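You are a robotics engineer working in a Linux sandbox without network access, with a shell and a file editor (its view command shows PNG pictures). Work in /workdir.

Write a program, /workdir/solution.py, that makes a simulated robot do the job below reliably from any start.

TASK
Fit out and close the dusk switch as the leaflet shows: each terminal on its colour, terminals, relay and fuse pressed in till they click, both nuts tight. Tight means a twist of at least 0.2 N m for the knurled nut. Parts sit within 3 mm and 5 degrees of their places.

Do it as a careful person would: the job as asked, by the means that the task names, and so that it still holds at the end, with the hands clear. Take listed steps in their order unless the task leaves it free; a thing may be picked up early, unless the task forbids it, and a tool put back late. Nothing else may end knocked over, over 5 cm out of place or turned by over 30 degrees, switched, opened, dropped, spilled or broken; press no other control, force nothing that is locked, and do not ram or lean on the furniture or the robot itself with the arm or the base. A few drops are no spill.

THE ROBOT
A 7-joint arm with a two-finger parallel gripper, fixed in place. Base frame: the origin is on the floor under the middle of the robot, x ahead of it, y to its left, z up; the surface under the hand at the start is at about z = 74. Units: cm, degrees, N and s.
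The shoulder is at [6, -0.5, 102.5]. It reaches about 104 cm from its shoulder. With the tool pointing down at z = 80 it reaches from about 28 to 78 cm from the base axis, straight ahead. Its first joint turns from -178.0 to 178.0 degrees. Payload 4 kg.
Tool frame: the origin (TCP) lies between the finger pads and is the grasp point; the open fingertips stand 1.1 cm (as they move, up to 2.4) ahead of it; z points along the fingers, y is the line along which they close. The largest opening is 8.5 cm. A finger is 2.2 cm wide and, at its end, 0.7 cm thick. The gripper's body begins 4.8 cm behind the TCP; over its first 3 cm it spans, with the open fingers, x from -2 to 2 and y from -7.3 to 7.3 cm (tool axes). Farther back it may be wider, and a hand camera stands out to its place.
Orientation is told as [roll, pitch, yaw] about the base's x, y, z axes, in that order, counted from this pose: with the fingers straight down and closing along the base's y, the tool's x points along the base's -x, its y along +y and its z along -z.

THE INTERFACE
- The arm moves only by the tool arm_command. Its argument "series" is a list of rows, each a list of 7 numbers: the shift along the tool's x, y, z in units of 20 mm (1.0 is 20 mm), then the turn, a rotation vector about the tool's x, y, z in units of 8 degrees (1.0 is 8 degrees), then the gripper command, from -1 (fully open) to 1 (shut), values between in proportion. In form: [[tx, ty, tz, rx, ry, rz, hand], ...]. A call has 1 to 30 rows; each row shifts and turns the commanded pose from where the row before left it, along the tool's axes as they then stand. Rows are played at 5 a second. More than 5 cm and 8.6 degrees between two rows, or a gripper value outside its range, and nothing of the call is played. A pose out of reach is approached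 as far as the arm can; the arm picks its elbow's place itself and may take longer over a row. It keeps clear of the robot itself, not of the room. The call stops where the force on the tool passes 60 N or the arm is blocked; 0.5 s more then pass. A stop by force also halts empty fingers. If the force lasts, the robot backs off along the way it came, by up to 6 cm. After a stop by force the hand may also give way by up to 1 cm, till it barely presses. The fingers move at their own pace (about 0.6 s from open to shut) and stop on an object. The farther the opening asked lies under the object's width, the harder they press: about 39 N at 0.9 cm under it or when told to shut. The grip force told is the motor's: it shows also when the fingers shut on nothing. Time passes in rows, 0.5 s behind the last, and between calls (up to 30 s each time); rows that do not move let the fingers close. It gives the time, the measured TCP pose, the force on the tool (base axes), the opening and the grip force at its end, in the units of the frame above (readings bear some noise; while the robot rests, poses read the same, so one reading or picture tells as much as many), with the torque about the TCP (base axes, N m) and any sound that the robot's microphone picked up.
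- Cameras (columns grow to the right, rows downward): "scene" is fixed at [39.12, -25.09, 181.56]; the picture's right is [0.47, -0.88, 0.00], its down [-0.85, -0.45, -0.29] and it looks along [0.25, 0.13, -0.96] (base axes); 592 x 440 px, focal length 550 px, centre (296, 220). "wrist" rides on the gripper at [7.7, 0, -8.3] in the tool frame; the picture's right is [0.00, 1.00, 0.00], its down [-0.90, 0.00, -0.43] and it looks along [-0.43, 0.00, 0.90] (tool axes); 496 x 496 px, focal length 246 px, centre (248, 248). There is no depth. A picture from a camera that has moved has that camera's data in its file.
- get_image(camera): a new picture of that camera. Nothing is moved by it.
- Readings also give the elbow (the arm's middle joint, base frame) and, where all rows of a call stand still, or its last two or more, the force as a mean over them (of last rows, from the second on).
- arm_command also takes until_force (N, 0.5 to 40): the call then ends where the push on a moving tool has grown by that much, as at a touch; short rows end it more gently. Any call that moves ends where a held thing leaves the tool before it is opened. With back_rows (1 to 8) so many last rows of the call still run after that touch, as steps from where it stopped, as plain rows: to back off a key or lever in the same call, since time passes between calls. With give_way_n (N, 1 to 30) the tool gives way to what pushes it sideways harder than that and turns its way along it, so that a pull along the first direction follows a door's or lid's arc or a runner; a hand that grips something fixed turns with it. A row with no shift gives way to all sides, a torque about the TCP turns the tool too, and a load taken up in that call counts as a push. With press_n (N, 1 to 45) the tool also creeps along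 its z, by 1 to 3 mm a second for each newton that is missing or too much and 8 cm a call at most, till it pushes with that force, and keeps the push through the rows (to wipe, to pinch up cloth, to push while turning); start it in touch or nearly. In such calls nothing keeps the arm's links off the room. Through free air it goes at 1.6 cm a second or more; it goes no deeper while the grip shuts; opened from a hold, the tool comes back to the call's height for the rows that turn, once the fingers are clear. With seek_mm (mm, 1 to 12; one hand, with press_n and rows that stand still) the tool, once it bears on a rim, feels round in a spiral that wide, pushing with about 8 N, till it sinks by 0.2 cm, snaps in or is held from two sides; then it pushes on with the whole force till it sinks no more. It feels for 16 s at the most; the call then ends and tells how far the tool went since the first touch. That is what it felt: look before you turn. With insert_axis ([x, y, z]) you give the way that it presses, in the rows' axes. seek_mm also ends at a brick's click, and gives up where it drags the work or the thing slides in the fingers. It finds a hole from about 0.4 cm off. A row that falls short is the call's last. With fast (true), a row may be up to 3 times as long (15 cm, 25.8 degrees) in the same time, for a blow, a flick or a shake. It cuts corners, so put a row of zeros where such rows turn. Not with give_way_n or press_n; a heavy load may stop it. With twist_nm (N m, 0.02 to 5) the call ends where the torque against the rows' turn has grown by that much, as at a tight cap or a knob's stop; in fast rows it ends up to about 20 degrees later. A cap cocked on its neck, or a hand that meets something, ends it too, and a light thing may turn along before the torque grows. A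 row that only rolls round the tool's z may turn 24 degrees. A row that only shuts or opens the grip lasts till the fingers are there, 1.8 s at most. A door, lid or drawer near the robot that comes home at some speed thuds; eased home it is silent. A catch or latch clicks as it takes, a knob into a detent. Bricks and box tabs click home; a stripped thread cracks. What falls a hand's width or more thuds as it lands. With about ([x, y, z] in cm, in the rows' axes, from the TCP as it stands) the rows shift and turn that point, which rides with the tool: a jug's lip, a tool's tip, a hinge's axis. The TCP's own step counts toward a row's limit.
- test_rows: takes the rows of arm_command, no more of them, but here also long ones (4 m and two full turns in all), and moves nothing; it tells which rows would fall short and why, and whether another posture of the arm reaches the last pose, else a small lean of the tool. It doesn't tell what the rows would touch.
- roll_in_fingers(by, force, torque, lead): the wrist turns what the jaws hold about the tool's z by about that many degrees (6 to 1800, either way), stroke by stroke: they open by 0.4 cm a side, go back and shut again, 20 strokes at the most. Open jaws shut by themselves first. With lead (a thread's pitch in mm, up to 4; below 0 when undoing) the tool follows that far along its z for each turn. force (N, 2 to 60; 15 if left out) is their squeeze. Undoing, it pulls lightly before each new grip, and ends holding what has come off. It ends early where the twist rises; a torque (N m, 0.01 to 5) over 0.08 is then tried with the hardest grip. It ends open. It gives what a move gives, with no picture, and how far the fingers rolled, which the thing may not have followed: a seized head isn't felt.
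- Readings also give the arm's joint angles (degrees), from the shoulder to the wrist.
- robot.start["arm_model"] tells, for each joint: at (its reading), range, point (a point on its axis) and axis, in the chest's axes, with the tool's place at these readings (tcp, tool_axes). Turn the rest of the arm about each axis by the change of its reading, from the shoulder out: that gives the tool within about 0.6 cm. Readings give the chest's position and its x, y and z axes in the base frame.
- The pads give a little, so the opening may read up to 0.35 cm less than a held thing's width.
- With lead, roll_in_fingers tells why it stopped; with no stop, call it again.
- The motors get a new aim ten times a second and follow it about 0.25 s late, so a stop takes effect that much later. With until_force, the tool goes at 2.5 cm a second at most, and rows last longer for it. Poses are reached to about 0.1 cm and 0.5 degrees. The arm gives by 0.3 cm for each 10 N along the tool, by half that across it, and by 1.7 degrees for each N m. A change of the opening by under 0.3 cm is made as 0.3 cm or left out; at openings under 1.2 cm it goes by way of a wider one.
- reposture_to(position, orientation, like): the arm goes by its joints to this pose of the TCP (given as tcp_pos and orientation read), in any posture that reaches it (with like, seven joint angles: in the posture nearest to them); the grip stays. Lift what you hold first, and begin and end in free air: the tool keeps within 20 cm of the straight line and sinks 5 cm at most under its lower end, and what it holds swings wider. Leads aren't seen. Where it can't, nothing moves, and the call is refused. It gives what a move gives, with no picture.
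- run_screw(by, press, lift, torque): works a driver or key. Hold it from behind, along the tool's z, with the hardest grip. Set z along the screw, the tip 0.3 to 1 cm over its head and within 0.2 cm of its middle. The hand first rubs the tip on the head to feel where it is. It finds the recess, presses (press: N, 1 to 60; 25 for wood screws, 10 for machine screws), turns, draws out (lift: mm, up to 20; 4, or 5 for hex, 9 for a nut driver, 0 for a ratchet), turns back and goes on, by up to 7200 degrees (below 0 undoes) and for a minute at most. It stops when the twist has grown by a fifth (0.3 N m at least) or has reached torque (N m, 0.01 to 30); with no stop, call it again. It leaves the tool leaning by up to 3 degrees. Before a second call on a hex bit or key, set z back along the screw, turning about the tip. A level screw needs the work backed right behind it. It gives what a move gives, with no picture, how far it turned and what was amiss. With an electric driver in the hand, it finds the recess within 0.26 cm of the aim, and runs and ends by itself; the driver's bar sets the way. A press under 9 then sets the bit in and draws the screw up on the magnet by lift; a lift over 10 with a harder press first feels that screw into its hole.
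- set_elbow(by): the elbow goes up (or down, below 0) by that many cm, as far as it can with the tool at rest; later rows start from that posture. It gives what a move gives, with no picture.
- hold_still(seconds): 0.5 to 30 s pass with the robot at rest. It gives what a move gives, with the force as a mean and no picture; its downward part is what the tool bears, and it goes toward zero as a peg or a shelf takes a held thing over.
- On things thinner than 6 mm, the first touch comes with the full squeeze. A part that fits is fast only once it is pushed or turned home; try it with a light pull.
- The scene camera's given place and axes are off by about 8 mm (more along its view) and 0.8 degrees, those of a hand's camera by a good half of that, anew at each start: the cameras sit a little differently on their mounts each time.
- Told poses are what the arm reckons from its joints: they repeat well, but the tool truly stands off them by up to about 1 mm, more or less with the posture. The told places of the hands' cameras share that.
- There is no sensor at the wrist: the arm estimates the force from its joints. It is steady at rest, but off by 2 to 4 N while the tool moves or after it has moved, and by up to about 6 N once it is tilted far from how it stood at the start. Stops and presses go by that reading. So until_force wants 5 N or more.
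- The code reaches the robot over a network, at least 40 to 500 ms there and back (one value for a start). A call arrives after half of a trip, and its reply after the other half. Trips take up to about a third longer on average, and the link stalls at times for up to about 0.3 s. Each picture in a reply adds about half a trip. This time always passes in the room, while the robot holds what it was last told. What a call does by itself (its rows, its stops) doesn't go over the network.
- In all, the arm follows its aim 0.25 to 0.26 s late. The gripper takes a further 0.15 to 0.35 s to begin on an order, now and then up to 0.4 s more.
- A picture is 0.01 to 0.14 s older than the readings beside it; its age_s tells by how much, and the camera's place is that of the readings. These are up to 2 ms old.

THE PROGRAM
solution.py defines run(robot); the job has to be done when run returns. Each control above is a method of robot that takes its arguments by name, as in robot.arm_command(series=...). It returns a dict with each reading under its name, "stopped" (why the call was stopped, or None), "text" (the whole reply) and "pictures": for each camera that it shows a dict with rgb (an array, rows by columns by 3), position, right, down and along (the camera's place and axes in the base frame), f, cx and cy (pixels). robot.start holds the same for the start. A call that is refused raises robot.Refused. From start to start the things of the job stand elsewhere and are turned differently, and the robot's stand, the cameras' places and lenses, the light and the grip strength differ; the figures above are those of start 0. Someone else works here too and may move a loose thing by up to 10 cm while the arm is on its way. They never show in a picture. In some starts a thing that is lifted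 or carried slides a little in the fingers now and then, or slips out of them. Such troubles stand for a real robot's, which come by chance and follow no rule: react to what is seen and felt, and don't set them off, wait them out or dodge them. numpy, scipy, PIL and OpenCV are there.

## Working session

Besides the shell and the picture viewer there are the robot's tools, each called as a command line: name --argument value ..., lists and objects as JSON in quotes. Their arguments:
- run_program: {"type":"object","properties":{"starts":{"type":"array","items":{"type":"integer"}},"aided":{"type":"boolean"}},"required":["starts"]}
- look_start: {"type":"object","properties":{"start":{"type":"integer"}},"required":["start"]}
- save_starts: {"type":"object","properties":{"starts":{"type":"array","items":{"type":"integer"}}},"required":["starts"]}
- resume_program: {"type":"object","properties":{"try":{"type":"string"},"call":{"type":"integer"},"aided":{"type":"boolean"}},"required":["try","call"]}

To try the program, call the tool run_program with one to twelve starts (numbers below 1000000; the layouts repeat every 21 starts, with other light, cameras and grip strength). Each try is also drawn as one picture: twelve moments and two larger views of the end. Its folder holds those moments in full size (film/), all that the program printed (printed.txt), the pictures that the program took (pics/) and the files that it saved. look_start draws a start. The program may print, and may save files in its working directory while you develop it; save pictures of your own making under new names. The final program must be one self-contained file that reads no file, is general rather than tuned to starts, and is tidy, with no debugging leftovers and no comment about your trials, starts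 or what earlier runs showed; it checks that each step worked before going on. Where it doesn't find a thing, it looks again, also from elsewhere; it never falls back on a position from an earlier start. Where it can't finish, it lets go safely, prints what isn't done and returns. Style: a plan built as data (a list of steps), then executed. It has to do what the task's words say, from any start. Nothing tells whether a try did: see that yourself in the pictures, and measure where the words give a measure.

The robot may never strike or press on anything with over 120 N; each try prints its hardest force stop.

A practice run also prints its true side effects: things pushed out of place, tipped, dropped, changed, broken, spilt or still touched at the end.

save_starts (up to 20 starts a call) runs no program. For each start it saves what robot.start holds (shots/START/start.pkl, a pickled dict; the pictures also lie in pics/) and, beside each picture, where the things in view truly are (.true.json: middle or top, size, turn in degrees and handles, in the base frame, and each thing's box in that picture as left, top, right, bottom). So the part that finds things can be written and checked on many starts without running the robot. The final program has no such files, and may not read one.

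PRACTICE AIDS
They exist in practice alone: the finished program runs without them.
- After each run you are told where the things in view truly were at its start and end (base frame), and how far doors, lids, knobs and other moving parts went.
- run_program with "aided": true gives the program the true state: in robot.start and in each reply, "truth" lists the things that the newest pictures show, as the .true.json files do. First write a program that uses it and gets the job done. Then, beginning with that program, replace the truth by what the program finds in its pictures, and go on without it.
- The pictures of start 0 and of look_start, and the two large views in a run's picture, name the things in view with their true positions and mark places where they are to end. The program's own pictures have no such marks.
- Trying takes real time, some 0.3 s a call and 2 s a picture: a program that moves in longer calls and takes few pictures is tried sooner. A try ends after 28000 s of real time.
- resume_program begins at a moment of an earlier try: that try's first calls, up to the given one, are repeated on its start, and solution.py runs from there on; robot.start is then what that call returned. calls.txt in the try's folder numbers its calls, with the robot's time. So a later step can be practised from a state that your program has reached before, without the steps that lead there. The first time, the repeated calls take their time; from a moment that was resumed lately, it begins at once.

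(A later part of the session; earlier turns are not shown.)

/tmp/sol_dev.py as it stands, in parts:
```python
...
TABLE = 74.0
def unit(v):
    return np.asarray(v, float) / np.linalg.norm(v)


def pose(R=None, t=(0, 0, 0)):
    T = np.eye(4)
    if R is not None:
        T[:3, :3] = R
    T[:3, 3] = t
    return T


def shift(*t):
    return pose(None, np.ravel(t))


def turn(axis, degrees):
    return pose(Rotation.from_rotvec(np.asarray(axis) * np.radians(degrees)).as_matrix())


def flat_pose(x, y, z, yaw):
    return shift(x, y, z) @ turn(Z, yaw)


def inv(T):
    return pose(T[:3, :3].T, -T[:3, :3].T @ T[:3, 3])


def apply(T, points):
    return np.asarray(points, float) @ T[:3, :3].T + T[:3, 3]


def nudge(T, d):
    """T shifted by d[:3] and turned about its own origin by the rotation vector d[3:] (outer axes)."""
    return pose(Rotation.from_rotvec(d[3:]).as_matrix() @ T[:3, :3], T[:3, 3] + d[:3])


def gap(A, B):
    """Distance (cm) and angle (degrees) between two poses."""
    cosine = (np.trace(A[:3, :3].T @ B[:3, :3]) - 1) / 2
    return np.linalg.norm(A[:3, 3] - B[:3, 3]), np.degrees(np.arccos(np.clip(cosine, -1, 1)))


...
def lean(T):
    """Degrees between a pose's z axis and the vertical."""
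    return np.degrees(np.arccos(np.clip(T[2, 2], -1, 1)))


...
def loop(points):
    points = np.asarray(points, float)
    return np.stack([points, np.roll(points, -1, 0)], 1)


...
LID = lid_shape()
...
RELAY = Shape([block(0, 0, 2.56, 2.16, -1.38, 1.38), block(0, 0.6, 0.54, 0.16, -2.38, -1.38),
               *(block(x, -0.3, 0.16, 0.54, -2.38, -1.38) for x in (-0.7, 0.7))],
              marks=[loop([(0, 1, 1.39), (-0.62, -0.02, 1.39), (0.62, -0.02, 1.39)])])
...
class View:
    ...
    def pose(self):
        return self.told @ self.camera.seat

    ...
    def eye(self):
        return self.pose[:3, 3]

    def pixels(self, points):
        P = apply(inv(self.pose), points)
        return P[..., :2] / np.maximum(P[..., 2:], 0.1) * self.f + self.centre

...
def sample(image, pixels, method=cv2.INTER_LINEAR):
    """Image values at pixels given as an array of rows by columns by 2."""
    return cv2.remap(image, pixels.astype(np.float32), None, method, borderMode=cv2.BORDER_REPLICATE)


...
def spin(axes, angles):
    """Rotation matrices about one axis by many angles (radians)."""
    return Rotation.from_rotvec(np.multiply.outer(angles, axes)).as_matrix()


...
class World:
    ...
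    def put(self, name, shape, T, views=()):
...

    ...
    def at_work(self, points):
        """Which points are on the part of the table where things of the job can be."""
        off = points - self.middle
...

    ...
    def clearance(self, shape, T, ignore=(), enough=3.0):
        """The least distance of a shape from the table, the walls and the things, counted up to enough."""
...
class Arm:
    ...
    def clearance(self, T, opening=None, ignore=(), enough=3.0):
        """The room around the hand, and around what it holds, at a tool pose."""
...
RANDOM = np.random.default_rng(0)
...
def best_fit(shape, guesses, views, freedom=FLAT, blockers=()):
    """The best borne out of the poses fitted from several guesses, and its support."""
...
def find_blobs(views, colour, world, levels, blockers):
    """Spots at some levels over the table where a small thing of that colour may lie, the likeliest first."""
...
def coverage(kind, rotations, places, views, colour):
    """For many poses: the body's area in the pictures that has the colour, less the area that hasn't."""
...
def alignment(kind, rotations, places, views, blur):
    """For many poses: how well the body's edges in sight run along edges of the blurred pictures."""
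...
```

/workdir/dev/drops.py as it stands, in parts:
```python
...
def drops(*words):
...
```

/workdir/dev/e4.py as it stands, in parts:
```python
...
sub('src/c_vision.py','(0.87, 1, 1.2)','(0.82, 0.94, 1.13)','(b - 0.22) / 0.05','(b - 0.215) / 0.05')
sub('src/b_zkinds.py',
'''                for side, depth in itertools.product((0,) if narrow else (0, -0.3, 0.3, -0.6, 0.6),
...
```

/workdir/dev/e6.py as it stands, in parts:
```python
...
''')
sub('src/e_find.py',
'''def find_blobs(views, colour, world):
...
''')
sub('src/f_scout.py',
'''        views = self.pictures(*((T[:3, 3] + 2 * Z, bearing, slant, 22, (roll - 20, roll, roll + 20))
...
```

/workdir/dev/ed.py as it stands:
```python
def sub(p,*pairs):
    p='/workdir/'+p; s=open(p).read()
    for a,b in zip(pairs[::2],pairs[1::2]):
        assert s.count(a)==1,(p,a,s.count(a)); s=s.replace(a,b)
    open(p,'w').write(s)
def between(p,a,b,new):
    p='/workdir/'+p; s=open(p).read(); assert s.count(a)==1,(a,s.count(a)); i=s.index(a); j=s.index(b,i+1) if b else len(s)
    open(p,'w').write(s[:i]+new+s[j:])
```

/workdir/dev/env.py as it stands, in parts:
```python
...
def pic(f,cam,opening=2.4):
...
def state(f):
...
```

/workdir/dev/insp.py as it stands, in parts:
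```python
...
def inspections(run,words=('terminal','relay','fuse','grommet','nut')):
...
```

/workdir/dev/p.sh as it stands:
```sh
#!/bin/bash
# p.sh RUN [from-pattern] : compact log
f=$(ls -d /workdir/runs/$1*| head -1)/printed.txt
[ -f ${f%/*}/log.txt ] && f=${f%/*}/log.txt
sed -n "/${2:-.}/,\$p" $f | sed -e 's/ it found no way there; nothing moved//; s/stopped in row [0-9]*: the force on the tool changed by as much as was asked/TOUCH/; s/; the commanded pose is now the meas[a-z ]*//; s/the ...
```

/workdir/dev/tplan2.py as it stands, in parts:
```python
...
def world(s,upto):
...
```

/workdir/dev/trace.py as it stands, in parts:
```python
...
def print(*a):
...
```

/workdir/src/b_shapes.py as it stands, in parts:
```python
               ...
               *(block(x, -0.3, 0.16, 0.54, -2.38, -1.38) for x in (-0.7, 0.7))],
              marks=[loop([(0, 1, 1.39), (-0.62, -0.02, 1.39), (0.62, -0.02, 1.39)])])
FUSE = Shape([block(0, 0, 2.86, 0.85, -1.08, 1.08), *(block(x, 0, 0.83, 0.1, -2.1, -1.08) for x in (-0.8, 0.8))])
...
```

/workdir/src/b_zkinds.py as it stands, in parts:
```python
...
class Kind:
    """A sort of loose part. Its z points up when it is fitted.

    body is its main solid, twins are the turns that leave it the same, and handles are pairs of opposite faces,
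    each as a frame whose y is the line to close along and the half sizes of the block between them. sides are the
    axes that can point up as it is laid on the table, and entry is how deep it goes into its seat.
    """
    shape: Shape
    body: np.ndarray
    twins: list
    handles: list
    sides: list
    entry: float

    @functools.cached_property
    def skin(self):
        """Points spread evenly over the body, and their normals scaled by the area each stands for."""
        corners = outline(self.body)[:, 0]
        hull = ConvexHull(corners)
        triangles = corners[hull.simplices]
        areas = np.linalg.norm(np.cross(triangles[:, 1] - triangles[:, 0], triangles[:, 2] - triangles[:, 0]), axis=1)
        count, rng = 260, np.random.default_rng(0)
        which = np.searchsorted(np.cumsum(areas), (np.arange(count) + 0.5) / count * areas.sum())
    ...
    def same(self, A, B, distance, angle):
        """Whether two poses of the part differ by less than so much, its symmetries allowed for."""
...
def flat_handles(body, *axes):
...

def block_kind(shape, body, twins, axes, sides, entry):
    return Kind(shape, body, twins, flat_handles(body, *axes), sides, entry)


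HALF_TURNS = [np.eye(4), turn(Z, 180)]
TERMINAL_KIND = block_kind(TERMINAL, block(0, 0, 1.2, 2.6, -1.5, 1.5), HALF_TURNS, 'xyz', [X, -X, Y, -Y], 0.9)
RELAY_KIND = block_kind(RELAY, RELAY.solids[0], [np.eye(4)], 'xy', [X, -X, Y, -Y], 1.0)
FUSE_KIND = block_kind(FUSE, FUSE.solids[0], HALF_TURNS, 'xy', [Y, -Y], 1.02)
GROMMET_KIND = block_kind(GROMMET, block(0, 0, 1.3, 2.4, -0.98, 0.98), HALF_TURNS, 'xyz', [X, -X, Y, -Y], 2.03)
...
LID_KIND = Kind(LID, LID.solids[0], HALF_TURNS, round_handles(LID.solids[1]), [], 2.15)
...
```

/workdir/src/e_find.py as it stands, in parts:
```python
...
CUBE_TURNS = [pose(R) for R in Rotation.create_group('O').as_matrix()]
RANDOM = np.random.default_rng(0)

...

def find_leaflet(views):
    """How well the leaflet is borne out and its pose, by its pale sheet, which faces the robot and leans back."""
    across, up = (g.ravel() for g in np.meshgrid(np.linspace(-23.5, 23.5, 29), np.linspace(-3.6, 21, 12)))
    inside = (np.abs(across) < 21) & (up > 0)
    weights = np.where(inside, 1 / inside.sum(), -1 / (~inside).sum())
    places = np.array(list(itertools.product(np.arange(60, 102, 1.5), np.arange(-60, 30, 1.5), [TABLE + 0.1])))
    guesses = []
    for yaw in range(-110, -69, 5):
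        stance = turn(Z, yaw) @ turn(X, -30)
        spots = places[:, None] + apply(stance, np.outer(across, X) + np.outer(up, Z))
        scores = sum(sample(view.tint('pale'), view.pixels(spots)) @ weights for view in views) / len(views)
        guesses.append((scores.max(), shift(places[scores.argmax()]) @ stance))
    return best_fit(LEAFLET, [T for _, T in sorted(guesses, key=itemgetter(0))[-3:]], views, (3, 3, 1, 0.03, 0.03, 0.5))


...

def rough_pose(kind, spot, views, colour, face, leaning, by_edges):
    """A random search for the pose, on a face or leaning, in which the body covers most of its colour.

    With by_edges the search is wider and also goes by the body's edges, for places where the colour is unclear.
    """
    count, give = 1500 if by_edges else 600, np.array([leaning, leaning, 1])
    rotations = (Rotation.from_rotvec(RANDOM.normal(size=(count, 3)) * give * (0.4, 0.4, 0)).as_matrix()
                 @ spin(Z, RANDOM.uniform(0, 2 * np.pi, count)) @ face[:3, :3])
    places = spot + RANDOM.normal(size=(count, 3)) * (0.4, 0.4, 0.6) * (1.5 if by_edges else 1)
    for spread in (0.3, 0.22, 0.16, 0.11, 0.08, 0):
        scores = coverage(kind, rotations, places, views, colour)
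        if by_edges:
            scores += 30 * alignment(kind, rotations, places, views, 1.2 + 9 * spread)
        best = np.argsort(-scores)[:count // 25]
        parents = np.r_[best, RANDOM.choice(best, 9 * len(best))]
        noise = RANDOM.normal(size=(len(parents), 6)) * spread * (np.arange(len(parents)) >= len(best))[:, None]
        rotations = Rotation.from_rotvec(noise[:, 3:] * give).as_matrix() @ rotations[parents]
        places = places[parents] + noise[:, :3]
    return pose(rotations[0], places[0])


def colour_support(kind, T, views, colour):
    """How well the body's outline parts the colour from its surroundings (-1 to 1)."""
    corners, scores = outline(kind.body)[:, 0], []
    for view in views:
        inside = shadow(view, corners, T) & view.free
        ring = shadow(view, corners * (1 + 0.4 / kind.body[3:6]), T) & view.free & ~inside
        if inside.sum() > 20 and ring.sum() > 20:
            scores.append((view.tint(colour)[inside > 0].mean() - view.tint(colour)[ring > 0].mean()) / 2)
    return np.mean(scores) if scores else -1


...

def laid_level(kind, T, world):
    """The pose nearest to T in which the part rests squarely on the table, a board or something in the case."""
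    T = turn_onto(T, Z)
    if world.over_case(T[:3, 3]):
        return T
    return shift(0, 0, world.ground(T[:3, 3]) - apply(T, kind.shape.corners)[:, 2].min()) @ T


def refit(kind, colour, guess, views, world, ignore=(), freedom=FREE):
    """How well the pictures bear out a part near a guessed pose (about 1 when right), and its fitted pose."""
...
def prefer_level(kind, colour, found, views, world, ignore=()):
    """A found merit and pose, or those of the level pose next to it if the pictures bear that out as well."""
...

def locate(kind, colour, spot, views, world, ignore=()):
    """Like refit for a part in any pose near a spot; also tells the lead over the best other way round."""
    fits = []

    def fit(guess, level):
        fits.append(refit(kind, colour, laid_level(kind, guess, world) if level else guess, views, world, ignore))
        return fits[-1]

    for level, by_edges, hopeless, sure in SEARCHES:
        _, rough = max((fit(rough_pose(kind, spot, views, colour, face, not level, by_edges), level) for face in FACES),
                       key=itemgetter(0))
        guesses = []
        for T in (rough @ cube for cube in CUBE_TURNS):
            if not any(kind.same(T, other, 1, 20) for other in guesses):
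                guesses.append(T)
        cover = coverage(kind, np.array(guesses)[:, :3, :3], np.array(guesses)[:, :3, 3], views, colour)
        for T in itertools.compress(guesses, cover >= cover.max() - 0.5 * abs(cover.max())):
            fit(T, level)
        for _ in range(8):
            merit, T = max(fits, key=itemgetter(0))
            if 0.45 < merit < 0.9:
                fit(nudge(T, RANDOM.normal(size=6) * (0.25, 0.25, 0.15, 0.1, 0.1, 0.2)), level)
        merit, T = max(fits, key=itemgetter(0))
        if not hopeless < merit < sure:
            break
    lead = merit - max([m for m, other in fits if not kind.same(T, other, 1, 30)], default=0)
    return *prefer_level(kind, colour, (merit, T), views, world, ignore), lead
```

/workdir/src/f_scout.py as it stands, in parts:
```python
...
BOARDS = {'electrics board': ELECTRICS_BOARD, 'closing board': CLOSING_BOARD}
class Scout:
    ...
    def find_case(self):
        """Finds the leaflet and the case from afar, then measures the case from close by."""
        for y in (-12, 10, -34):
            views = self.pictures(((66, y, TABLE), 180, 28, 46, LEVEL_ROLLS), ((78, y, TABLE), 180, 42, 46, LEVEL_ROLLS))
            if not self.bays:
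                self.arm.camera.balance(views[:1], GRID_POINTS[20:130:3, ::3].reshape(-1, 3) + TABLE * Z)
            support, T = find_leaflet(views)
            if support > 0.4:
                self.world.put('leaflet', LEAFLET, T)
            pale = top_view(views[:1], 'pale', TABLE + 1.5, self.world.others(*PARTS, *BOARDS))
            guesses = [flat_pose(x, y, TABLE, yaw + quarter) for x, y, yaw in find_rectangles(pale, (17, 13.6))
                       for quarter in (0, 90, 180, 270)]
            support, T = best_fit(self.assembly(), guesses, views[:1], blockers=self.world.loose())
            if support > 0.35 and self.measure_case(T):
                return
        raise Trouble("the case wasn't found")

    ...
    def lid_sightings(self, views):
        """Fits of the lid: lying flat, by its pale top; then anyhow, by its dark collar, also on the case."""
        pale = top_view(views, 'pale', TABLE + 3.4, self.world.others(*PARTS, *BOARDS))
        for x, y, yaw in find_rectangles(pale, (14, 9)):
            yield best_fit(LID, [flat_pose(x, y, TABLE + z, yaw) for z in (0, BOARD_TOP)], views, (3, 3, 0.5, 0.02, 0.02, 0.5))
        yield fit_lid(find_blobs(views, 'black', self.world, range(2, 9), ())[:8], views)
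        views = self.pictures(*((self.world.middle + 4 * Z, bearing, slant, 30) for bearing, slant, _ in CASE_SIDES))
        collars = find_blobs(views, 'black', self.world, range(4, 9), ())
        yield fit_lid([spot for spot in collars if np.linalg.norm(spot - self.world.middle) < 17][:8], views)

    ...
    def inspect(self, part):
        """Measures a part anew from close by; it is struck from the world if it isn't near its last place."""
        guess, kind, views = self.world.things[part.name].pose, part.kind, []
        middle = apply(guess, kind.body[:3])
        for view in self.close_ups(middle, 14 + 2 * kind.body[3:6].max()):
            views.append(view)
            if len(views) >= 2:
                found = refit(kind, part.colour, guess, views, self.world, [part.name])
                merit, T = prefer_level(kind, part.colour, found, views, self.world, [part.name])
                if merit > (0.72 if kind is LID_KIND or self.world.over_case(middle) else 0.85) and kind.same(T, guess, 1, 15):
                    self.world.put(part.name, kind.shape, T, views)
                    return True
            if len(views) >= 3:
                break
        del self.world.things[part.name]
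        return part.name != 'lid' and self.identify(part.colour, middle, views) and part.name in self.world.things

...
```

View /tmp/m.png

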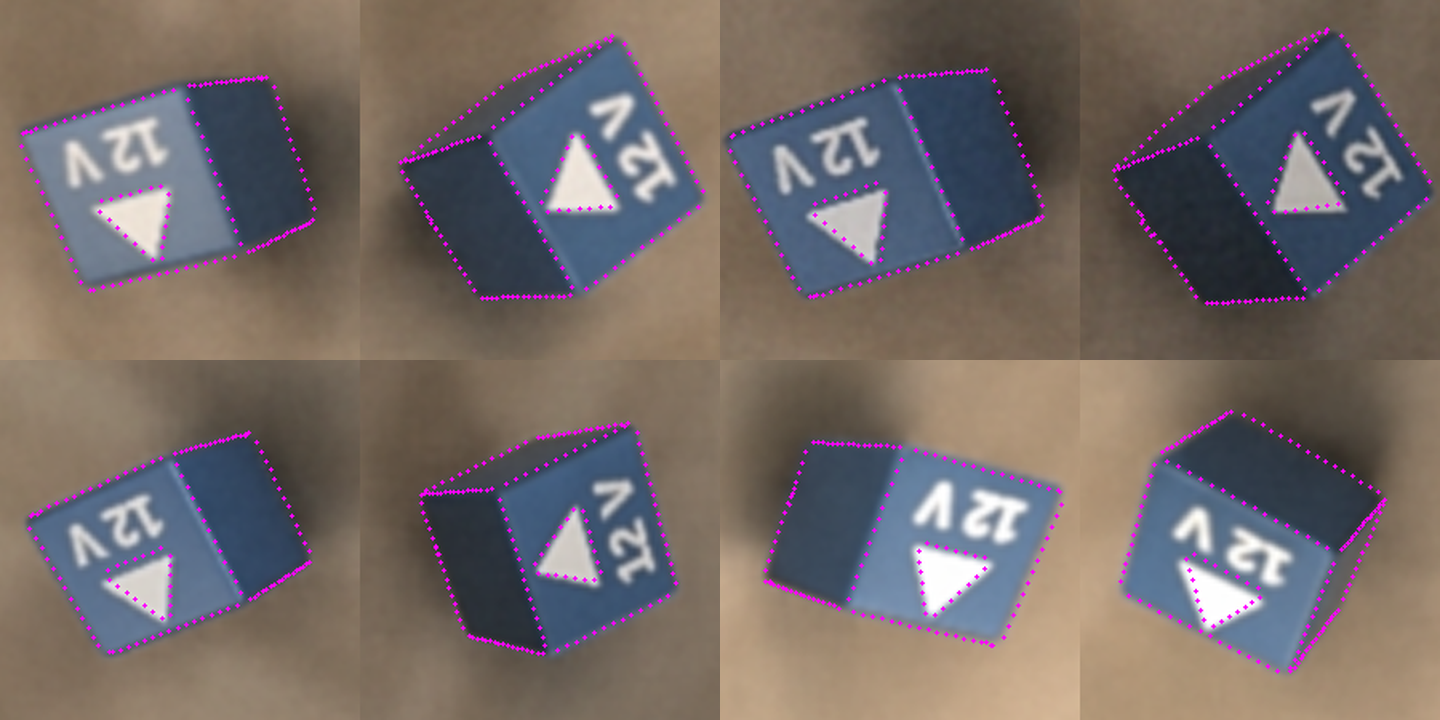

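```bash
cd /workdir/dev; cat > e1.py <<'E'
from ed import *
sub('src/b_shapes.py','loop([(0, 1, 1.39), (-0.62, -0.02, 1.39), (0.62, -0.02, 1.39)])','loop([(0, 1.02, 1.39), (-0.62, 0.03, 1.39), (0.62, 0.03, 1.39)])')
sub('src/b_zkinds.py','''    axes that can point up as it is laid on the table, and entry is how deep it goes into its seat.
''','''    axes that can point up as it is laid on the table, and entry is how deep it goes into its seat. marks are
    places on its top, as x and y: those that are pale, and plain ones beside them.
''','''    entry: float
''','''    entry: float
    marks: tuple = ()
''','''def block_kind(shape, body, twins, axes, sides, entry):
    return Kind(shape, body, twins, flat_handles(body, *axes), sides, entry)
''','''def block_kind(shape, body, twins, axes, sides, entry, marks=()):
    return Kind(shape, body, twins, flat_handles(body, *axes), sides, entry, marks)
''','''HALF_TURNS = [np.eye(4), turn(Z, 180)]
''','''HALF_TURNS = [np.eye(4), turn(Z, 180)]
SCREWS = [(x, y) for x in (-0.16, 0.16) for y in (-0.8, -0.6, 0.6, 0.8)], [(-0.25, 0), (0, 0), (0.25, 0)]
ARROW = [(0, 0.2), (0, 0.4), (0, 0.6), (-0.25, 0.2), (0.25, 0.2)], [(x, 0.62) for x in (-0.75, -0.6, -0.45, 0.45, 0.6, 0.75)]
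''',"[X, -X, Y, -Y], 0.9)","[X, -X, Y, -Y], 0.9, SCREWS)","[X, -X, Y, -Y], 1.0)","[X, -X, Y, -Y], 1.0, ARROW)")
sub('src/e_find.py','''def laid_level(''','''def mark_contrast(kind, T, views):
    """How clearly the best of the pictures shows the pale marks on a part's top (0 to 1)."""
    places = [apply(T, [(x, y, kind.body[5]) for x, y in group]) for group in kind.marks]
    contrasts = [0]
    for view in views:
        if places and T[:3, 2] @ unit(view.eye - T[:3, 3]) > 0.35:
            pale, plain = (np.log(sample(view.rgb, view.pixels(points)[None])[0] + 10).mean(0) for points in places)
            contrasts.append((pale - plain).max() / 0.7)
    return min(max(contrasts), 1)


def ways_round(kind, T):
    """T and the other poses, each once, in which the part's body is turned by right angles from it."""
    poses = [T]
    for cube in CUBE_TURNS:
        if not any(kind.same(T @ cube, other, 1, 20) for other in poses):
            poses.append(T @ cube)
    return poses


def laid_level(''','''def locate(''','''def best_way_round(kind, colour, T, views, world, ignore=()):
    """T, unless the pictures clearly speak for the part lying another way round."""
    def evidence(found):
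        return found[0] + 0.2 * mark_contrast(kind, found[1], views)

    given, *others = (refit(kind, colour, guess, views, world, ignore) for guess in ways_round(kind, T))
    other = max(others, key=evidence)
    return prefer_level(kind, colour, other, views, world, ignore)[1] if evidence(other) > evidence(given) + 0.06 else T


def locate(''','''        guesses = []
        for T in (rough @ cube for cube in CUBE_TURNS):
            if not any(kind.same(T, other, 1, 20) for other in guesses):
                guesses.append(T)
''','''        guesses = ways_round(kind, rough)
''')
sub('src/f_scout.py','''                    self.world.put(part.name, kind.shape, T, views)
                    return True
            if len''','''                    if kind is not LID_KIND:
                        T = best_way_round(kind, part.colour, T, views, self.world, [part.name])
                    self.world.put(part.name, kind.shape, T, views)
                    return True
            if len''')
E
python3 e1.py; cat > tflip.py <<'E'
from insp import *
from multiprocessing import Pool
def go(run):
    out=[]
    for tag,part,T,views,w,tilt,merit in inspections(run):
        k=part.kind; t0=time.process_time(); alt=[refit(k,part.colour,A,views,w) for A in ways_round(k,T)[1:]]
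        best,B=max(((m+.2*mark_contrast(k,A,views),A) for m,A in alt if not k.same(A,T,1,30)),key=itemgetter(0))
        out.append((part.name,merit+.2*mark_contrast(k,T,views)-best,merit,tag,round(lean(T)),tilt,mark_contrast(k,T,views),mark_contrast(k,B,views),gap(T,B)[1],time.process_time()-t0))
    return out
R=sorted(glob.glob('/workdir/runs/02[14]_start*'))
res=sum(Pool(os.cpu_count()).map(go,R),[])
for word in('terminal','relay','fuse','grommet','nut'):
    r=sorted((x for x in res if x[0].endswith(word)),key=lambda x:x[1]); print(word,len(r),np.percentile([x[1] for x in r],[5,25,50,75]))
    for x in r[:8]: print('   %s %.3f %.2f %s lean %d true %d  marks %.2f other %.2f turned %d %.1fs'%x)
E
time python3 tflip.py
```

```text
terminal 242 [0.06 0.13 0.28 0.32]
   red terminal -0.334 1.08 024_start15#389 lean 90 true 90  marks 0.00 other 1.00 turned 179 0.2s
   red terminal -0.163 0.78 024_start15#362 lean 120 true 56  marks 0.00 other 0.82 turned 179 0.3s
   red terminal -0.129 1.09 024_start15#417 lean 1 true 178  marks 0.01 other 0.00 turned 179 0.2s
   red terminal -0.049 1.17 021_start19#235 lean 90 true 90  marks 0.00 other 0.84 turned 179 0.2s
   red terminal 0.014 1.16 024_start19#252 lean 90 true 90  marks 0.00 other 0.55 turned 179 0.2s
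   black terminal 0.016 0.82 021_start10#1402 lean 115 true 115  marks 0.00 other 0.06 turned 179 0.3s
   yellow terminal 0.024 1.11 021_start17#381 lean 89 true 90  marks 0.00 other 0.00 turned 179 0.2s
   yellow terminal 0.025 1.05 024_start5#600 lean 91 true 90  marks 0.00 other 0.00 turned 179 0.3s
relay 56 [-0.08  0.1   0.22  0.25]
   relay -0.131 1.03 024_start18#678 lean 90 true 90  marks 0.00 other 1.00 turned 179 0.4s
   relay -0.100 1.09 021_start18#402 lean 90 true 90  marks 0.00 other 1.00 turned 179 0.4s
   relay -0.086 1.05 024_start6#693 lean 90 true 90  marks 0.00 other 1.00 turned 179 0.4s
   relay -0.077 1.10 021_start12#411 lean 91 true 90  marks 0.00 other 1.00 turned 179 0.5s
   relay -0.071 1.07 024_start17#530 lean 91 true 90  marks 0.00 other 1.00 turned 179 0.4s
   relay -0.071 1.09 021_start13#425 lean 90 true 90  marks 0.00 other 1.00 turned 179 0.4s
   relay -0.064 1.02 024_start11#594 lean 90 true 90  marks 0.00 other 0.72 turned 179 0.4s
   relay -0.061 1.10 021_start17#487 lean 91 true 90  marks 0.00 other 1.00 turned 179 0.4s
fuse 50 [0.15 0.18 0.2  0.24]
   fuse 0.130 1.14 021_start18#517 lean 90 true 90  marks 0.00 other 0.00 turned 179 0.2s
   fuse 0.141 1.15 024_start17#749 lean 92 true 90  marks 0.00 other 0.00 turned 179 0.1s
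   fuse 0.149 0.98 024_start14#862 lean 91 true 90  marks 0.00 other 0.00 turned 179 0.2s
   fuse 0.151 1.09 024_start14#696 lean 90 true 90  marks 0.00 other 0.00 turned 179 0.2s
   fuse 0.160 0.98 024_start5#944 lean 59 true 59  marks 0.00 other 0.00 turned 179 0.3s
   fuse 0.160 1.09 024_start9#773 lean 89 true 90  marks 0.00 other 0.00 turned 177 0.2s
   fuse 0.163 1.13 024_start8#848 lean 88 true 90  marks 0.00 other 0.00 turned 178 0.2s
   fuse 0.168 1.20 024_start18#804 lean 91 true 90  marks 0.00 other 0.00 turned 179 0.2s
grommet 51 [0.1  0.15 0.17 0.19]
   second grommet 0.050 1.02 021_start16#733 lean 89 true 90  marks 0.00 other 0.00 turned 177 0.2s
   second grommet 0.066 1.02 021_start16#761 lean 90 true 90  marks 0.00 other 0.00 turned 179 0.2s
   first grommet 0.099 1.01 021_start3#674 lean 90 true 90  marks 0.00 other 0.00 turned 179 0.2s
   first grommet 0.105 1.03 021_start14#631 lean 90 true 90  marks 0.00 other 0.00 turned 178 0.3s
   first grommet 0.106 0.99 021_start3#642 lean 90 true 90  marks 0.00 other 0.00 turned 177 0.4s
   second grommet 0.131 1.03 024_start14#1015 lean 90 true 90  marks 0.00 other 0.00 turned 178 0.3s
   first grommet 0.135 0.97 021_start17#836 lean 0 true 0  marks 0.00 other 0.00 turned 179 0.3s
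   second grommet 0.140 0.90 024_start17#986 lean 1 true 0  marks 0.00 other 0.00 turned 178 0.3s
nut 59 [0.14 0.3  0.33 0.36]
   second nut 0.002 0.91 024_start9#1533 lean 86 true 90  marks 0.00 other 0.00 turned 177 0.1s
   second nut 0.120 1.08 024_start14#1443 lean 177 true 0  marks 0.00 other 0.00 turned 173 0.1s
   first nut 0.140 1.01 024_start1#1549 lean 89 true 90  marks 0.00 other 0.00 turned 179 0.1s
   first nut 0.142 0.88 024_start1#1509 lean 176 true 180  marks 0.00 other 0.00 turned 179 0.1s
   first nut 0.180 0.81 024_start17#1264 lean 0 true 0  marks 0.00 other 0.00 turned 126 0.2s
   second nut 0.191 1.08 024_start5#1516 lean 54 true 54  marks 0.00 other 0.00 turned 171 0.0s
   second nut 0.195 1.05 024_start14#1480 lean 91 true 90  marks 0.00 other 0.00 turned 179 0.1s
   second nut 0.246 1.18 024_start1#1644 lean 39 true 40  marks 0.00 other 0.00 turned 179 0.0s
real	0m59.490s
user	1m54.360s
sys	0m2.259s
```

```bash
cd /workdir/dev; cat > e1.py <<'E'
from ed import *
sub('src/b_zkinds.py','''and entry is how deep it goes into its seat. marks are
    places on its top, as x and y: those that are pale, and plain ones beside them.
''','''and entry is how deep it goes into its seat.
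''','''    marks: tuple = ()
''','','entry, marks=()):','entry):','sides, entry, marks)','sides, entry)',', SCREWS)',')',', ARROW)',')')
between('src/b_zkinds.py','SCREWS = ','TERMINAL_KIND =','')
between('src/e_find.py','def mark_contrast','def ways_round','''def arrow_contrast(T, views):
    """How clearly the pictures that show a relay's top show the pale arrow where it should be (about 1 if they do)."""
    arrow = apply(T, [(x, y, RELAY.high[2]) for x, y in ((0, 0.2), (0, 0.4), (0, 0.6), (-0.25, 0.2), (0.25, 0.2))])
    beside = apply(T, [(x, 0.62, RELAY.high[2]) for x in (-0.75, -0.6, -0.45, 0.45, 0.6, 0.75)])
    contrasts = [np.subtract(*(np.log(sample(view.rgb, view.pixels(points)[None])[0, :, 0] + 10).mean() for points in (arrow, beside)))
                 for view in views if T[:3, 2] @ unit(view.eye - T[:3, 3]) > 0.55]
    return np.mean(contrasts) if contrasts else 0


''')
between('src/e_find.py','def best_way_round','def locate(','''def best_way_round(kind, colour, T, views, world, ignore=()):
    """T, unless the pictures clearly speak for the part lying another way round."""
    given, *others = (refit(kind, colour, guess, views, world, ignore) for guess in ways_round(kind, T))
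    other = max(others, key=itemgetter(0))
    if other[0] > given[0] + 0.06:
        T = prefer_level(kind, colour, other, views, world, ignore)[1]
    if kind is RELAY_KIND and arrow_contrast(T @ turn(Z, 180), views) > arrow_contrast(T, views) + 0.4:
        T = T @ turn(Z, 180)
    return T


''')
E
python3 e1.py; cat > tflip.py <<'E'
from insp import *
from multiprocessing import Pool
def go(run):
    out=[]
    for tag,part,T,views,w,tilt,merit in inspections(run):
        k=part.kind; B=best_way_round(k,part.colour,T,views,w)
        if not k.same(T,B,.01,.1): print('CHANGED',tag,part.name,gap(T,B))
        if k is RELAY_KIND and arrow_contrast(T,views): print(tag,round(lean(T)),'%.2f %.2f'%(arrow_contrast(T,views),arrow_contrast(T@turn(Z,180),views)),end=' | ',flush=True)
R=sorted(glob.glob('/workdir/runs/02[14]_start*'))
Pool(os.cpu_count()).map(go,R)
E
time python3 tflip.py
```

```text
021_start12#444 1 0.76 -0.22 | 021_start13#455 1 1.07 -0.27 | 021_start14#446 1 0.80 -0.11 | 021_start11#427 1 0.96 -0.29 | 021_start18#431 1 1.01 -0.33 | 021_start15#443 2 0.68 -0.01 | 021_start19#544 1 0.92 -0.16 | 021_start16#477 0 0.79 -0.21 | 021_start3#498 1 0.82 -0.09 | 021_start17#551 0 0.89 -0.13 | 024_start1#801 0 0.79 -0.15 | CHANGED 024_start15#389 red terminal (np.float64(0.17284734676802233), np.float64(179.9179902606656))
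CHANGED 024_start15#417 red terminal (np.float64(0.18206195690598925), np.float64(179.7388617140318))
024_start17#658 0 0.93 -0.14 | 024_start11#627 1 0.95 -0.26 | 024_start11#735 0 0.99 -0.23 | 024_start18#712 0 1.01 -0.30 | 024_start14#614 1 0.80 -0.14 | 024_start19#673 1 0.92 -0.17 | 024_start19#756 1 0.91 -0.24 | 024_start6#725 1 0.88 -0.22 | 024_start4#1001 1 1.00 -0.25 | 024_start8#757 1 0.86 -0.27 | 024_start5#750 1 0.81 -0.19 | 024_start9#712 1 0.90 -0.27 | 
real	1m3.681s
user	2m4.325s
sys	0m1.584s
```

```bash
cd /workdir/dev; cat tlid.py drops.py; ls ../runs/024_start4/state* ../runs/024_start8/state*; grep -h -A1 "DROP lid" ../runs/024_start*/log.txt | grep -v DROP | head; for s in 1 5 9 14 17 18; do echo == $s; W=170 ./p.sh 024_start$s "DROP lid" | grep "lid" | head -6; done
```

```text
from drops import *
ims=[]
def fit_lid(spots,views):
    rng=np.random.default_rng(0); fits=[]
    def fit(T):
        T=fit_edges(LID,T,views,(2,2,2,.3,.3,.5),(16,13,10,8,6,4,3,2,1.5)); fits.append((edge_support(LID,T,views),T))
    for s in spots:
        for yaw in range(0,180,20): fit(flat_pose(*s[:2],TABLE+4.7,yaw))
    first=max(f[0] for f in fits)
    for k in range(60):
        m,T=max(fits,key=itemgetter(0))
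        if m>.6: break
        c=T@shift(0,0,4); fit(nudge(c,rng.normal(size=6)*(.5,.5,1,.2,.2,.3))@shift(0,0,-4))
    return first,k,*max(fits,key=itemgetter(0))
for d in drops('lid'):
    w=d['w']; case=w.things['case']; views=d['now']; t0=time.time()
    spots=[s for s in find_blobs(views,'black',w,np.arange(5,9,1.),())if np.linalg.norm((s-case.pose[:3,3])[:2])<14][:3]
    tr=np.array(d['true']['centre'])
    first,k,m,T=fit_lid(spots,views)
    print(d['tag'],d['true']['tilt'],'spots',[ (s-tr).round(1) for s in spots],'%.2f %d %.2f'%(first,k,m),apply(T,LID.middle)-tr,'%.0f'%lean(T),'%.0fs'%(time.time()-t0),flush=True)
from env import *
ALL={**SHAPES,**{k:p.kind.shape for k,p in PARTS.items()}}
def mkview(d,cam):
    v=View.__new__(View); v.__dict__.update(d); v.rgb=d['rgb'].astype('f4')+.5; v.camera=cam; v.tints={}; v.novelty=1; return v
def load(f):
    d=pickle.load(open(f,'rb')); cam=Camera(); cam.seat,cam.grey=d['seat'],d['grey']; w=World()
    for k,T in d['world'].items(): w.put(k,ALL[k],T)
    w.middle=d['world']['case'][:3,3]; d['w']=w
    for k in('refs','now','close'): d[k]=[mkview(v,cam) for v in d[k]]
    if d['part']=='lid': d['true']=next(x for x in d['truth'] if 'sensor' in x['name'])
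    return d
def drops(*words):
    for f in sorted(glob.glob('../runs/*/drop_*.pkl')):
        d=load(f); d['tag']=f[8:].replace('_start','/').split('/drop')[0]
        if not words or any(x in d['part'] for x in words): yield d
../runs/024_start4/state_1048.pkl
../runs/024_start4/state_121.pkl
../runs/024_start4/state_1343.pkl
../runs/024_start4/state_1418.pkl
../runs/024_start4/state_1484.pkl
../runs/024_start4/state_470.pkl
../runs/024_start4/state_654.pkl
../runs/024_start4/state_893.pkl
../runs/024_start8/state_1052.pkl
../runs/024_start8/state_1118.pkl
../runs/024_start8/state_126.pkl
../runs/024_start8/state_393.pkl
../runs/024_start8/state_479.pkl
../runs/024_start8/state_700.pkl
../runs/024_start8/state_826.pkl
../runs/024_start8/state_991.pkl
#1185 inspect lid m1.01/2 d[-0.03 -0.01  0.03] lean0.0 incase[-1.61 -0.12  4.  ] yaw177.9 true[-0.04 -0.03  0.01] tilt0
--
#1091 inspect lid m1.00/2 d[ 0.02 -0.01  0.04] lean12.2 incase[ 1.34 -0.52  4.98] yaw-6.4 true[ 0.07 -0.08 -0.03] tilt12
--
#1576 inspect lid GONE from [21.99 33.99 80.2 ]
--
#1283 inspect lid GONE from [87.92 12.45 76.44]
--
#1178 inspect lid GONE from [84.35 -4.31 77.59]
--
== 1
== 5
DROP lid
Trouble: DROP lid
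#1283 inspect lid GONE from [87.92 12.45 76.44]
#1301 inspect lid m1.06/2 d[0.01 -0.02 -0.06] lean11.2 incase[-2.02 0.75 5.] yaw164.5 true[-0.08 0.05 0.06] tilt11
#1307 inspect lid m1.04/2 d[0. 0.03 0.03] lean11.2 incase[-2.04 0.72 5.03] yaw164.5 true[-0.09 0.02 0.03] tilt11
plan lid at[64.02 -4.25 79.02] lean11 w3.2/4.4/4.4 tilt 11>0 goal[61.91 -4.7 78.] lean0 FINAL 0s
== 9
DROP lid
Trouble: DROP lid
#1224 inspect lid GONE from [73.99 -86.82 74.06]
#1236 inspect lid GONE from [89.75 -1.61 76.45]
#1254 inspect lid m1.00/2 d[-0.03 -0.06 0.02] lean27.8 incase[-4.97 2.85 3.88] yaw-175.8 true[0.05 0.06 0.05] tilt28
#1260 inspect lid m1.00/2 d[0.01 0.02 0.] lean27.8 incase[-4.97 2.87 3.88] yaw-175.8 true[0.05 0.04 0.04] tilt28
== 14
DROP lid
Trouble: DROP lid
#1185 inspect lid m1.01/2 d[-0.03 -0.01 0.03] lean0.0 incase[-1.61 -0.12 4.] yaw177.9 true[-0.04 -0.03 0.01] tilt0
#1191 inspect lid m1.00/2 d[0. 0.04 0.01] lean0.3 incase[-1.61 -0.08 4.01] yaw177.9 true[-0.03 -0.05 -0.] tilt0
plan lid at[64.54 -16.43 78.] lean0 w3.2/4.4/4.4 tilt 0>0 goal[66.13 -16.67 77.99] lean0 FINAL 0s
#1203 sight lid d[-0.08 0. 0.02] ry0.3 e0.77 true[0.03 -0.06 0.12] tilt0/0
== 17
DROP lid
Trouble: DROP lid
#1091 inspect lid m1.00/2 d[0.02 -0.01 0.04] lean12.2 incase[1.34 -0.52 4.98] yaw-6.4 true[0.07 -0.08 -0.03] tilt12
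#1097 inspect lid m1.01/2 d[0.01 -0.01 0.03] lean12.1 incase[1.35 -0.54 5.] yaw-6.5 true[0.05 -0.06 -0.05] tilt12
plan lid at[57.03 -7.38 79.01] lean12 w3.2/4.4/4.4 tilt 12>0 goal[55.58 -7.45 78.01] lean0 FINAL 0s
#1110 sight lid d[-0. 0.01 0.01] ry-0.2 e0.68 true[0.06 -0.05 0.08] tilt12/12
== 18
```

```bash
cd /workdir/dev; cat > tlid2.py <<'E'
from drops import *
from insp import wrist
def samples():
    for d in drops('lid'): yield d['tag'],d['w'],d['now'],np.array(d['true']['centre'])
    for run,st,ids,tr in(('4',1484,(1647,1650,1653,1656),(65.5,-6.3,79.4)),('8',1118,(1241,1244,1247,1250),(58.4,-7,79.4))):
        s,cam,w=state(f'../runs/024_start{run}/state_{st}.pkl'); w.things.pop('lid')
        yield run,w,[pic(f'../runs/024_start{run}/pics/{i}_wrist.png',cam,4.0) for i in ids],np.array(tr)
def rough_lid(collar,views,count=3000):
    rotations=Rotation.from_rotvec(RANDOM.normal(size=(count,3))*(.6,.6,0)).as_matrix()@spin(Z,RANDOM.uniform(0,np.pi,count))
    collars=collar+RANDOM.normal(size=(count,3))*(.4,.4,.8)
    for spread in (0.2,0.14,0.1,0.07,0.05,0):
        places=collars-3.6*rotations[:,:,2]
        scores=alignment(LID_KIND,rotations,places,views,1.2+18*spread)+W*coverage(LID_KIND,rotations,places,views,'pale')
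        best=np.argsort(-scores)[:count//25]
        parents=np.r_[best,RANDOM.choice(best,9*len(best))]
        noise=RANDOM.normal(size=(len(parents),6))*spread*(np.arange(len(parents))>=len(best))[:,None]
        rotations=Rotation.from_rotvec(noise[:,3:]).as_matrix()@rotations[parents]; collars=collars[parents]+3*noise[:,:3]
    return pose(rotations[0],collars[0]-3.6*rotations[0,:,2])
W=float(sys.argv[1])
for tag,w,views,tr in samples():
    t0=time.time(); spots=[s for s in find_blobs(views,'black',w,range(4,9),()) if np.linalg.norm(s-w.middle)<17][:8]
    r=[best_fit(LID,[rough_lid(s,views)],views,(2,2,2,.3,.3,.5)) for s in spots]
    m,T=max(r,key=itemgetter(0))
    print(tag,' '.join('%.1f:%.2f'%(np.linalg.norm(s-tr),x[0]) for s,x in zip(spots,r)),'->',apply(T,LID.middle)-tr,'%.0f'%lean(T),'%.0fs'%(time.time()-t0),flush=True)
E
python3 tlid2.py 0 > /tmp/a.txt & python3 tlid2.py 0.001 > /tmp/b.txt; wait; cat /tmp/a.txt; echo; cat /tmp/b.txt
```

```text
023/0 9.1:0.24 6.0:0.20 2.3:0.73 6.6:0.26 9.8:0.20 9.5:0.31 14.0:0.20 13.8:0.21 -> [ 0.01  0.08 -0.01] 8 11s
023/10 10.6:0.21 2.3:0.29 9.1:0.23 8.1:0.25 10.4:0.30 9.0:0.23 6.5:0.22 8.3:0.18 -> [ 2.19 -7.95 -6.28] 59 9s
023/12 2.8:0.30 5.6:0.25 8.4:0.23 7.1:0.13 6.2:0.17 8.8:0.16 8.6:0.14 -> [ 0.57 -0.61 -3.13] 27 9s
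023/13 9.5:0.17 10.4:0.20 2.4:0.37 10.2:0.32 5.6:0.32 7.8:0.16 -> [-0.12  0.06 -1.16] 12 8s
023/19 8.2:0.18 2.8:0.32 6.3:0.31 8.3:0.28 8.9:0.18 6.4:0.19 -> [-0.11  0.21 -4.22] 67 6s
023/2 1.3:0.74 9.4:0.26 9.0:0.24 14.2:0.27 12.5:0.23 14.8:0.24 4.8:0.21 13.3:0.28 -> [-0.03  0.07 -0.03] 27 11s
023/3 2.8:0.23 5.5:0.20 8.7:0.17 8.5:0.13 5.1:0.15 -> [ 0.78 -0.3  -2.04] 13 7s
023/5 8.3:0.28 3.0:0.20 6.0:0.20 1.5:0.78 5.6:0.16 6.7:0.20 -> [ 0.01 -0.02 -0.04] 0 9s
4 1.7:0.85 12.0:0.30 14.4:0.35 15.8:0.34 9.4:0.30 12.1:0.36 6.1:0.39 14.9:0.41 -> [-0.05 -0.1  -0.11] 46 10s
8 1.7:0.78 13.7:0.27 12.0:0.28 9.7:0.31 12.3:0.31 7.3:0.36 14.0:0.44 12.1:0.40 -> [-0.01  0.06 -0.04] 47 10s

023/0 9.1:0.20 6.0:0.22 2.3:0.38 6.6:0.22 9.8:0.22 9.5:0.21 14.0:0.18 13.8:0.20 -> [ 0.18  0.01 -0.94] 10 11s
023/10 10.6:0.22 2.3:0.36 9.1:0.22 8.1:0.33 10.4:0.28 9.0:0.22 6.5:0.16 8.3:0.21 -> [ 0.03  0.01 -0.93] 2 10s
023/12 2.8:0.28 5.6:0.22 8.4:0.23 7.1:0.11 6.2:0.15 8.8:0.20 8.6:0.16 -> [ 0.03  0.41 -1.35] 33 10s
023/13 9.5:0.17 10.4:0.21 2.4:0.30 10.2:0.33 5.6:0.20 7.8:0.13 -> [ 4.04 -7.54 -7.37] 60 6s
023/19 8.2:0.22 2.8:0.27 6.3:0.23 8.3:0.27 8.9:0.22 6.4:0.18 -> [-1.52 -0.33 -3.73] 29 8s
023/2 1.3:0.74 9.4:0.23 9.0:0.20 14.2:0.27 12.5:0.25 14.8:0.24 4.8:0.20 13.3:0.29 -> [-0.03  0.07 -0.03] 27 9s
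023/3 2.8:0.23 5.5:0.17 8.7:0.19 8.5:0.17 5.1:0.15 -> [ 0.79 -0.31 -2.08] 13 6s
023/5 8.3:0.31 3.0:0.30 6.0:0.21 1.5:0.78 5.6:0.18 6.7:0.17 -> [ 0.01 -0.02 -0.04] 0 8s
4 1.7:0.85 12.0:0.32 14.4:0.30 15.8:0.32 9.4:0.33 12.1:0.32 6.1:0.34 14.9:0.40 -> [-0.05 -0.1  -0.11] 46 10s
8 1.7:0.78 13.7:0.31 12.0:0.38 9.7:0.31 12.3:0.34 7.3:0.36 14.0:0.42 12.1:0.41 -> [-0.01  0.06 -0.04] 47 10s
```

```bash
cd /workdir/dev; cat > e1.py <<'E'
from ed import *
between('src/e_find.py','def fit_lid(','def find_leaflet','')
sub('src/e_find.py','''def colour_support(''','''def rough_lid(collar, views):
    """A random search for the way the lid leans, with its collar near a spot."""
    def merits(rotations, collars, spread):
        return alignment(LID_KIND, rotations, collars - COLLAR_HEIGHT * rotations[:, :, 2], views, 1.2 + 18 * spread)

    rotations = Rotation.from_rotvec(RANDOM.normal(size=(3000, 3)) * (0.6, 0.6, 0)).as_matrix()
    rotations = rotations @ spin(Z, RANDOM.uniform(0, np.pi, 3000))
    collars = collar + RANDOM.normal(size=(3000, 3)) * (0.4, 0.4, 0.8)
    return evolve(rotations, collars, merits, (0.2, 0.14, 0.1, 0.07, 0.05, 0), (3, 3, 3, 1, 1, 1)) @ shift(-COLLAR_HEIGHT * Z)


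def fit_lid(collars, views):
    """How well the lid is borne out and its pose, with its collar at one of some spots; it may lie askew."""
    freedom, collar = (2, 2, 2, 0.3, 0.3, 0.5), shift(COLLAR_HEIGHT * Z)
    guesses = [flat_pose(x, y, TABLE + height, yaw) for x, y, _ in collars for height in (1.5, 4.7) for yaw in range(0, 180, 20)]
    best = best_fit(LID, guesses + [rough_lid(spot, views) for spot in collars], views, freedom)
    for _ in range(60):
        if 0 < best[0] < 0.6:
            guess = nudge(best[1] @ collar, RANDOM.normal(size=6) * (0.5, 0.5, 1, 0.2, 0.2, 0.3)) @ inv(collar)
            best = max(best, best_fit(LID, [guess], views, freedom), key=itemgetter(0))
    return best


def colour_support(''','''RANDOM = np''','''COLLAR_HEIGHT = 3.6
RANDOM = np''')
between('src/e_find.py','def rough_pose(','def rough_lid','''def evolve(rotations, places, merits, spreads, give):
    """The best of many poses after rounds in which the better ones are kept and varied by less and less."""
    count = len(places) // 25
    for spread in spreads:
        best = np.argsort(-merits(rotations, places, spread))[:count]
        parents = np.r_[best, RANDOM.choice(best, 9 * count)]
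        noise = RANDOM.normal(size=(len(parents), 6)) * spread * give * (np.arange(len(parents)) >= count)[:, None]
        rotations = Rotation.from_rotvec(noise[:, 3:]).as_matrix() @ rotations[parents]
        places = places[parents] + noise[:, :3]
    return pose(rotations[0], places[0])


def rough_pose(kind, spot, views, colour, face, leaning, by_edges):
    """A random search for the pose, on a face or leaning, in which the body covers most of its colour.

    With by_edges the search is wider and also goes by the body's edges, for places where the colour is unclear.
    """
    def merits(rotations, places, spread):
        edges = 30 * alignment(kind, rotations, places, views, 1.2 + 9 * spread) if by_edges else 0
        return coverage(kind, rotations, places, views, colour) + edges

    count = 1500 if by_edges else 600
    rotations = Rotation.from_rotvec(RANDOM.normal(size=(count, 3)) * (0.4, 0.4, 0) * leaning).as_matrix()
    rotations = rotations @ spin(Z, RANDOM.uniform(0, 2 * np.pi, count)) @ face[:3, :3]
    places = spot + RANDOM.normal(size=(count, 3)) * (0.4, 0.4, 0.6) * (1.5 if by_edges else 1)
    return evolve(rotations, places, merits, (0.3, 0.22, 0.16, 0.11, 0.08, 0), (1, 1, 1, leaning, leaning, 1))


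''')
sub('src/f_scout.py','''self.world, range(4, 9), ())''','''self.world, range(4, 11), ())''','''            if support > 0.4:
                self.world.put('lid', LID, T)''','''            if support > 0.45 and self.world.at_work(T[:3, 3]) and abs(self.world.clearance(LID, T, BOARDS)) < 2.5:
                self.world.put('lid', LID, T)''')
E
python3 e1.py; cat > tlid3.py <<'E'
from drops import *
def samples():
    for d in drops('lid'): yield d['tag'],d['w'],d['now'],np.array(d['true']['centre'])
    for run,st,ids,tr in(('4',1484,(1647,1650,1653,1656),(65.5,-6.3,79.4)),('8',1118,(1241,1244,1247,1250),(58.4,-7,79.4))):
        s,cam,w=state(f'../runs/024_start{run}/state_{st}.pkl'); w.things.pop('lid')
        yield run,w,[pic(f'../runs/024_start{run}/pics/{i}_wrist.png',cam,4.0) for i in ids],np.array(tr)
for k,(tag,w,views,tr) in enumerate(samples()):
    if k%2!=int(sys.argv[1]): continue
    t0=time.time(); spots=[s for s in find_blobs(views,'black',w,range(4,11),()) if np.linalg.norm(s-w.middle)<17][:8]
    m,T=fit_lid(spots,views); w.things.pop('lid',0)
    print(tag,'%.2f'%m,apply(T,LID.middle)-tr,'%.0f'%lean(T),'clear %.2f'%w.clearance(LID,T,BOARDS),'refit %.2f'%refit(LID_KIND,'pale',T,views,w)[0],'%.0fs'%(time.time()-t0),flush=True)
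E
python3 tlid3.py 0 > /tmp/a.txt & python3 tlid3.py 1 > /tmp/b.txt; wait; cat /tmp/a.txt /tmp/b.txt
```

```text
023/0 0.73 [ 0.01  0.08 -0.01] 8 clear -0.42 refit 0.86 11s
023/12 0.31 [ 0.57 -0.57 -3.05] 26 clear -1.99 refit 0.34 14s
023/19 0.80 [ 0.03  0.02 -0.17] 14 clear -0.49 refit 0.91 10s
023/3 0.61 [ 0.03  0.14 -0.1 ] 0 clear -0.59 refit 0.84 10s
4 0.85 [-0.05 -0.1  -0.11] 46 clear -0.10 refit 1.03 13s
023/10 0.78 [ 0.   -0.05 -0.12] 11 clear -0.44 refit 0.90 12s
023/13 0.73 [-0.01  0.01 -0.08] 11 clear -0.51 refit 0.84 13s
023/2 0.74 [-0.03  0.07 -0.03] 27 clear -0.01 refit 0.95 11s
023/5 0.78 [ 0.01 -0.02 -0.04] 0 clear -0.33 refit 0.93 9s
8 0.78 [-0.01  0.06 -0.04] 47 clear -0.11 refit 0.97 12s
```

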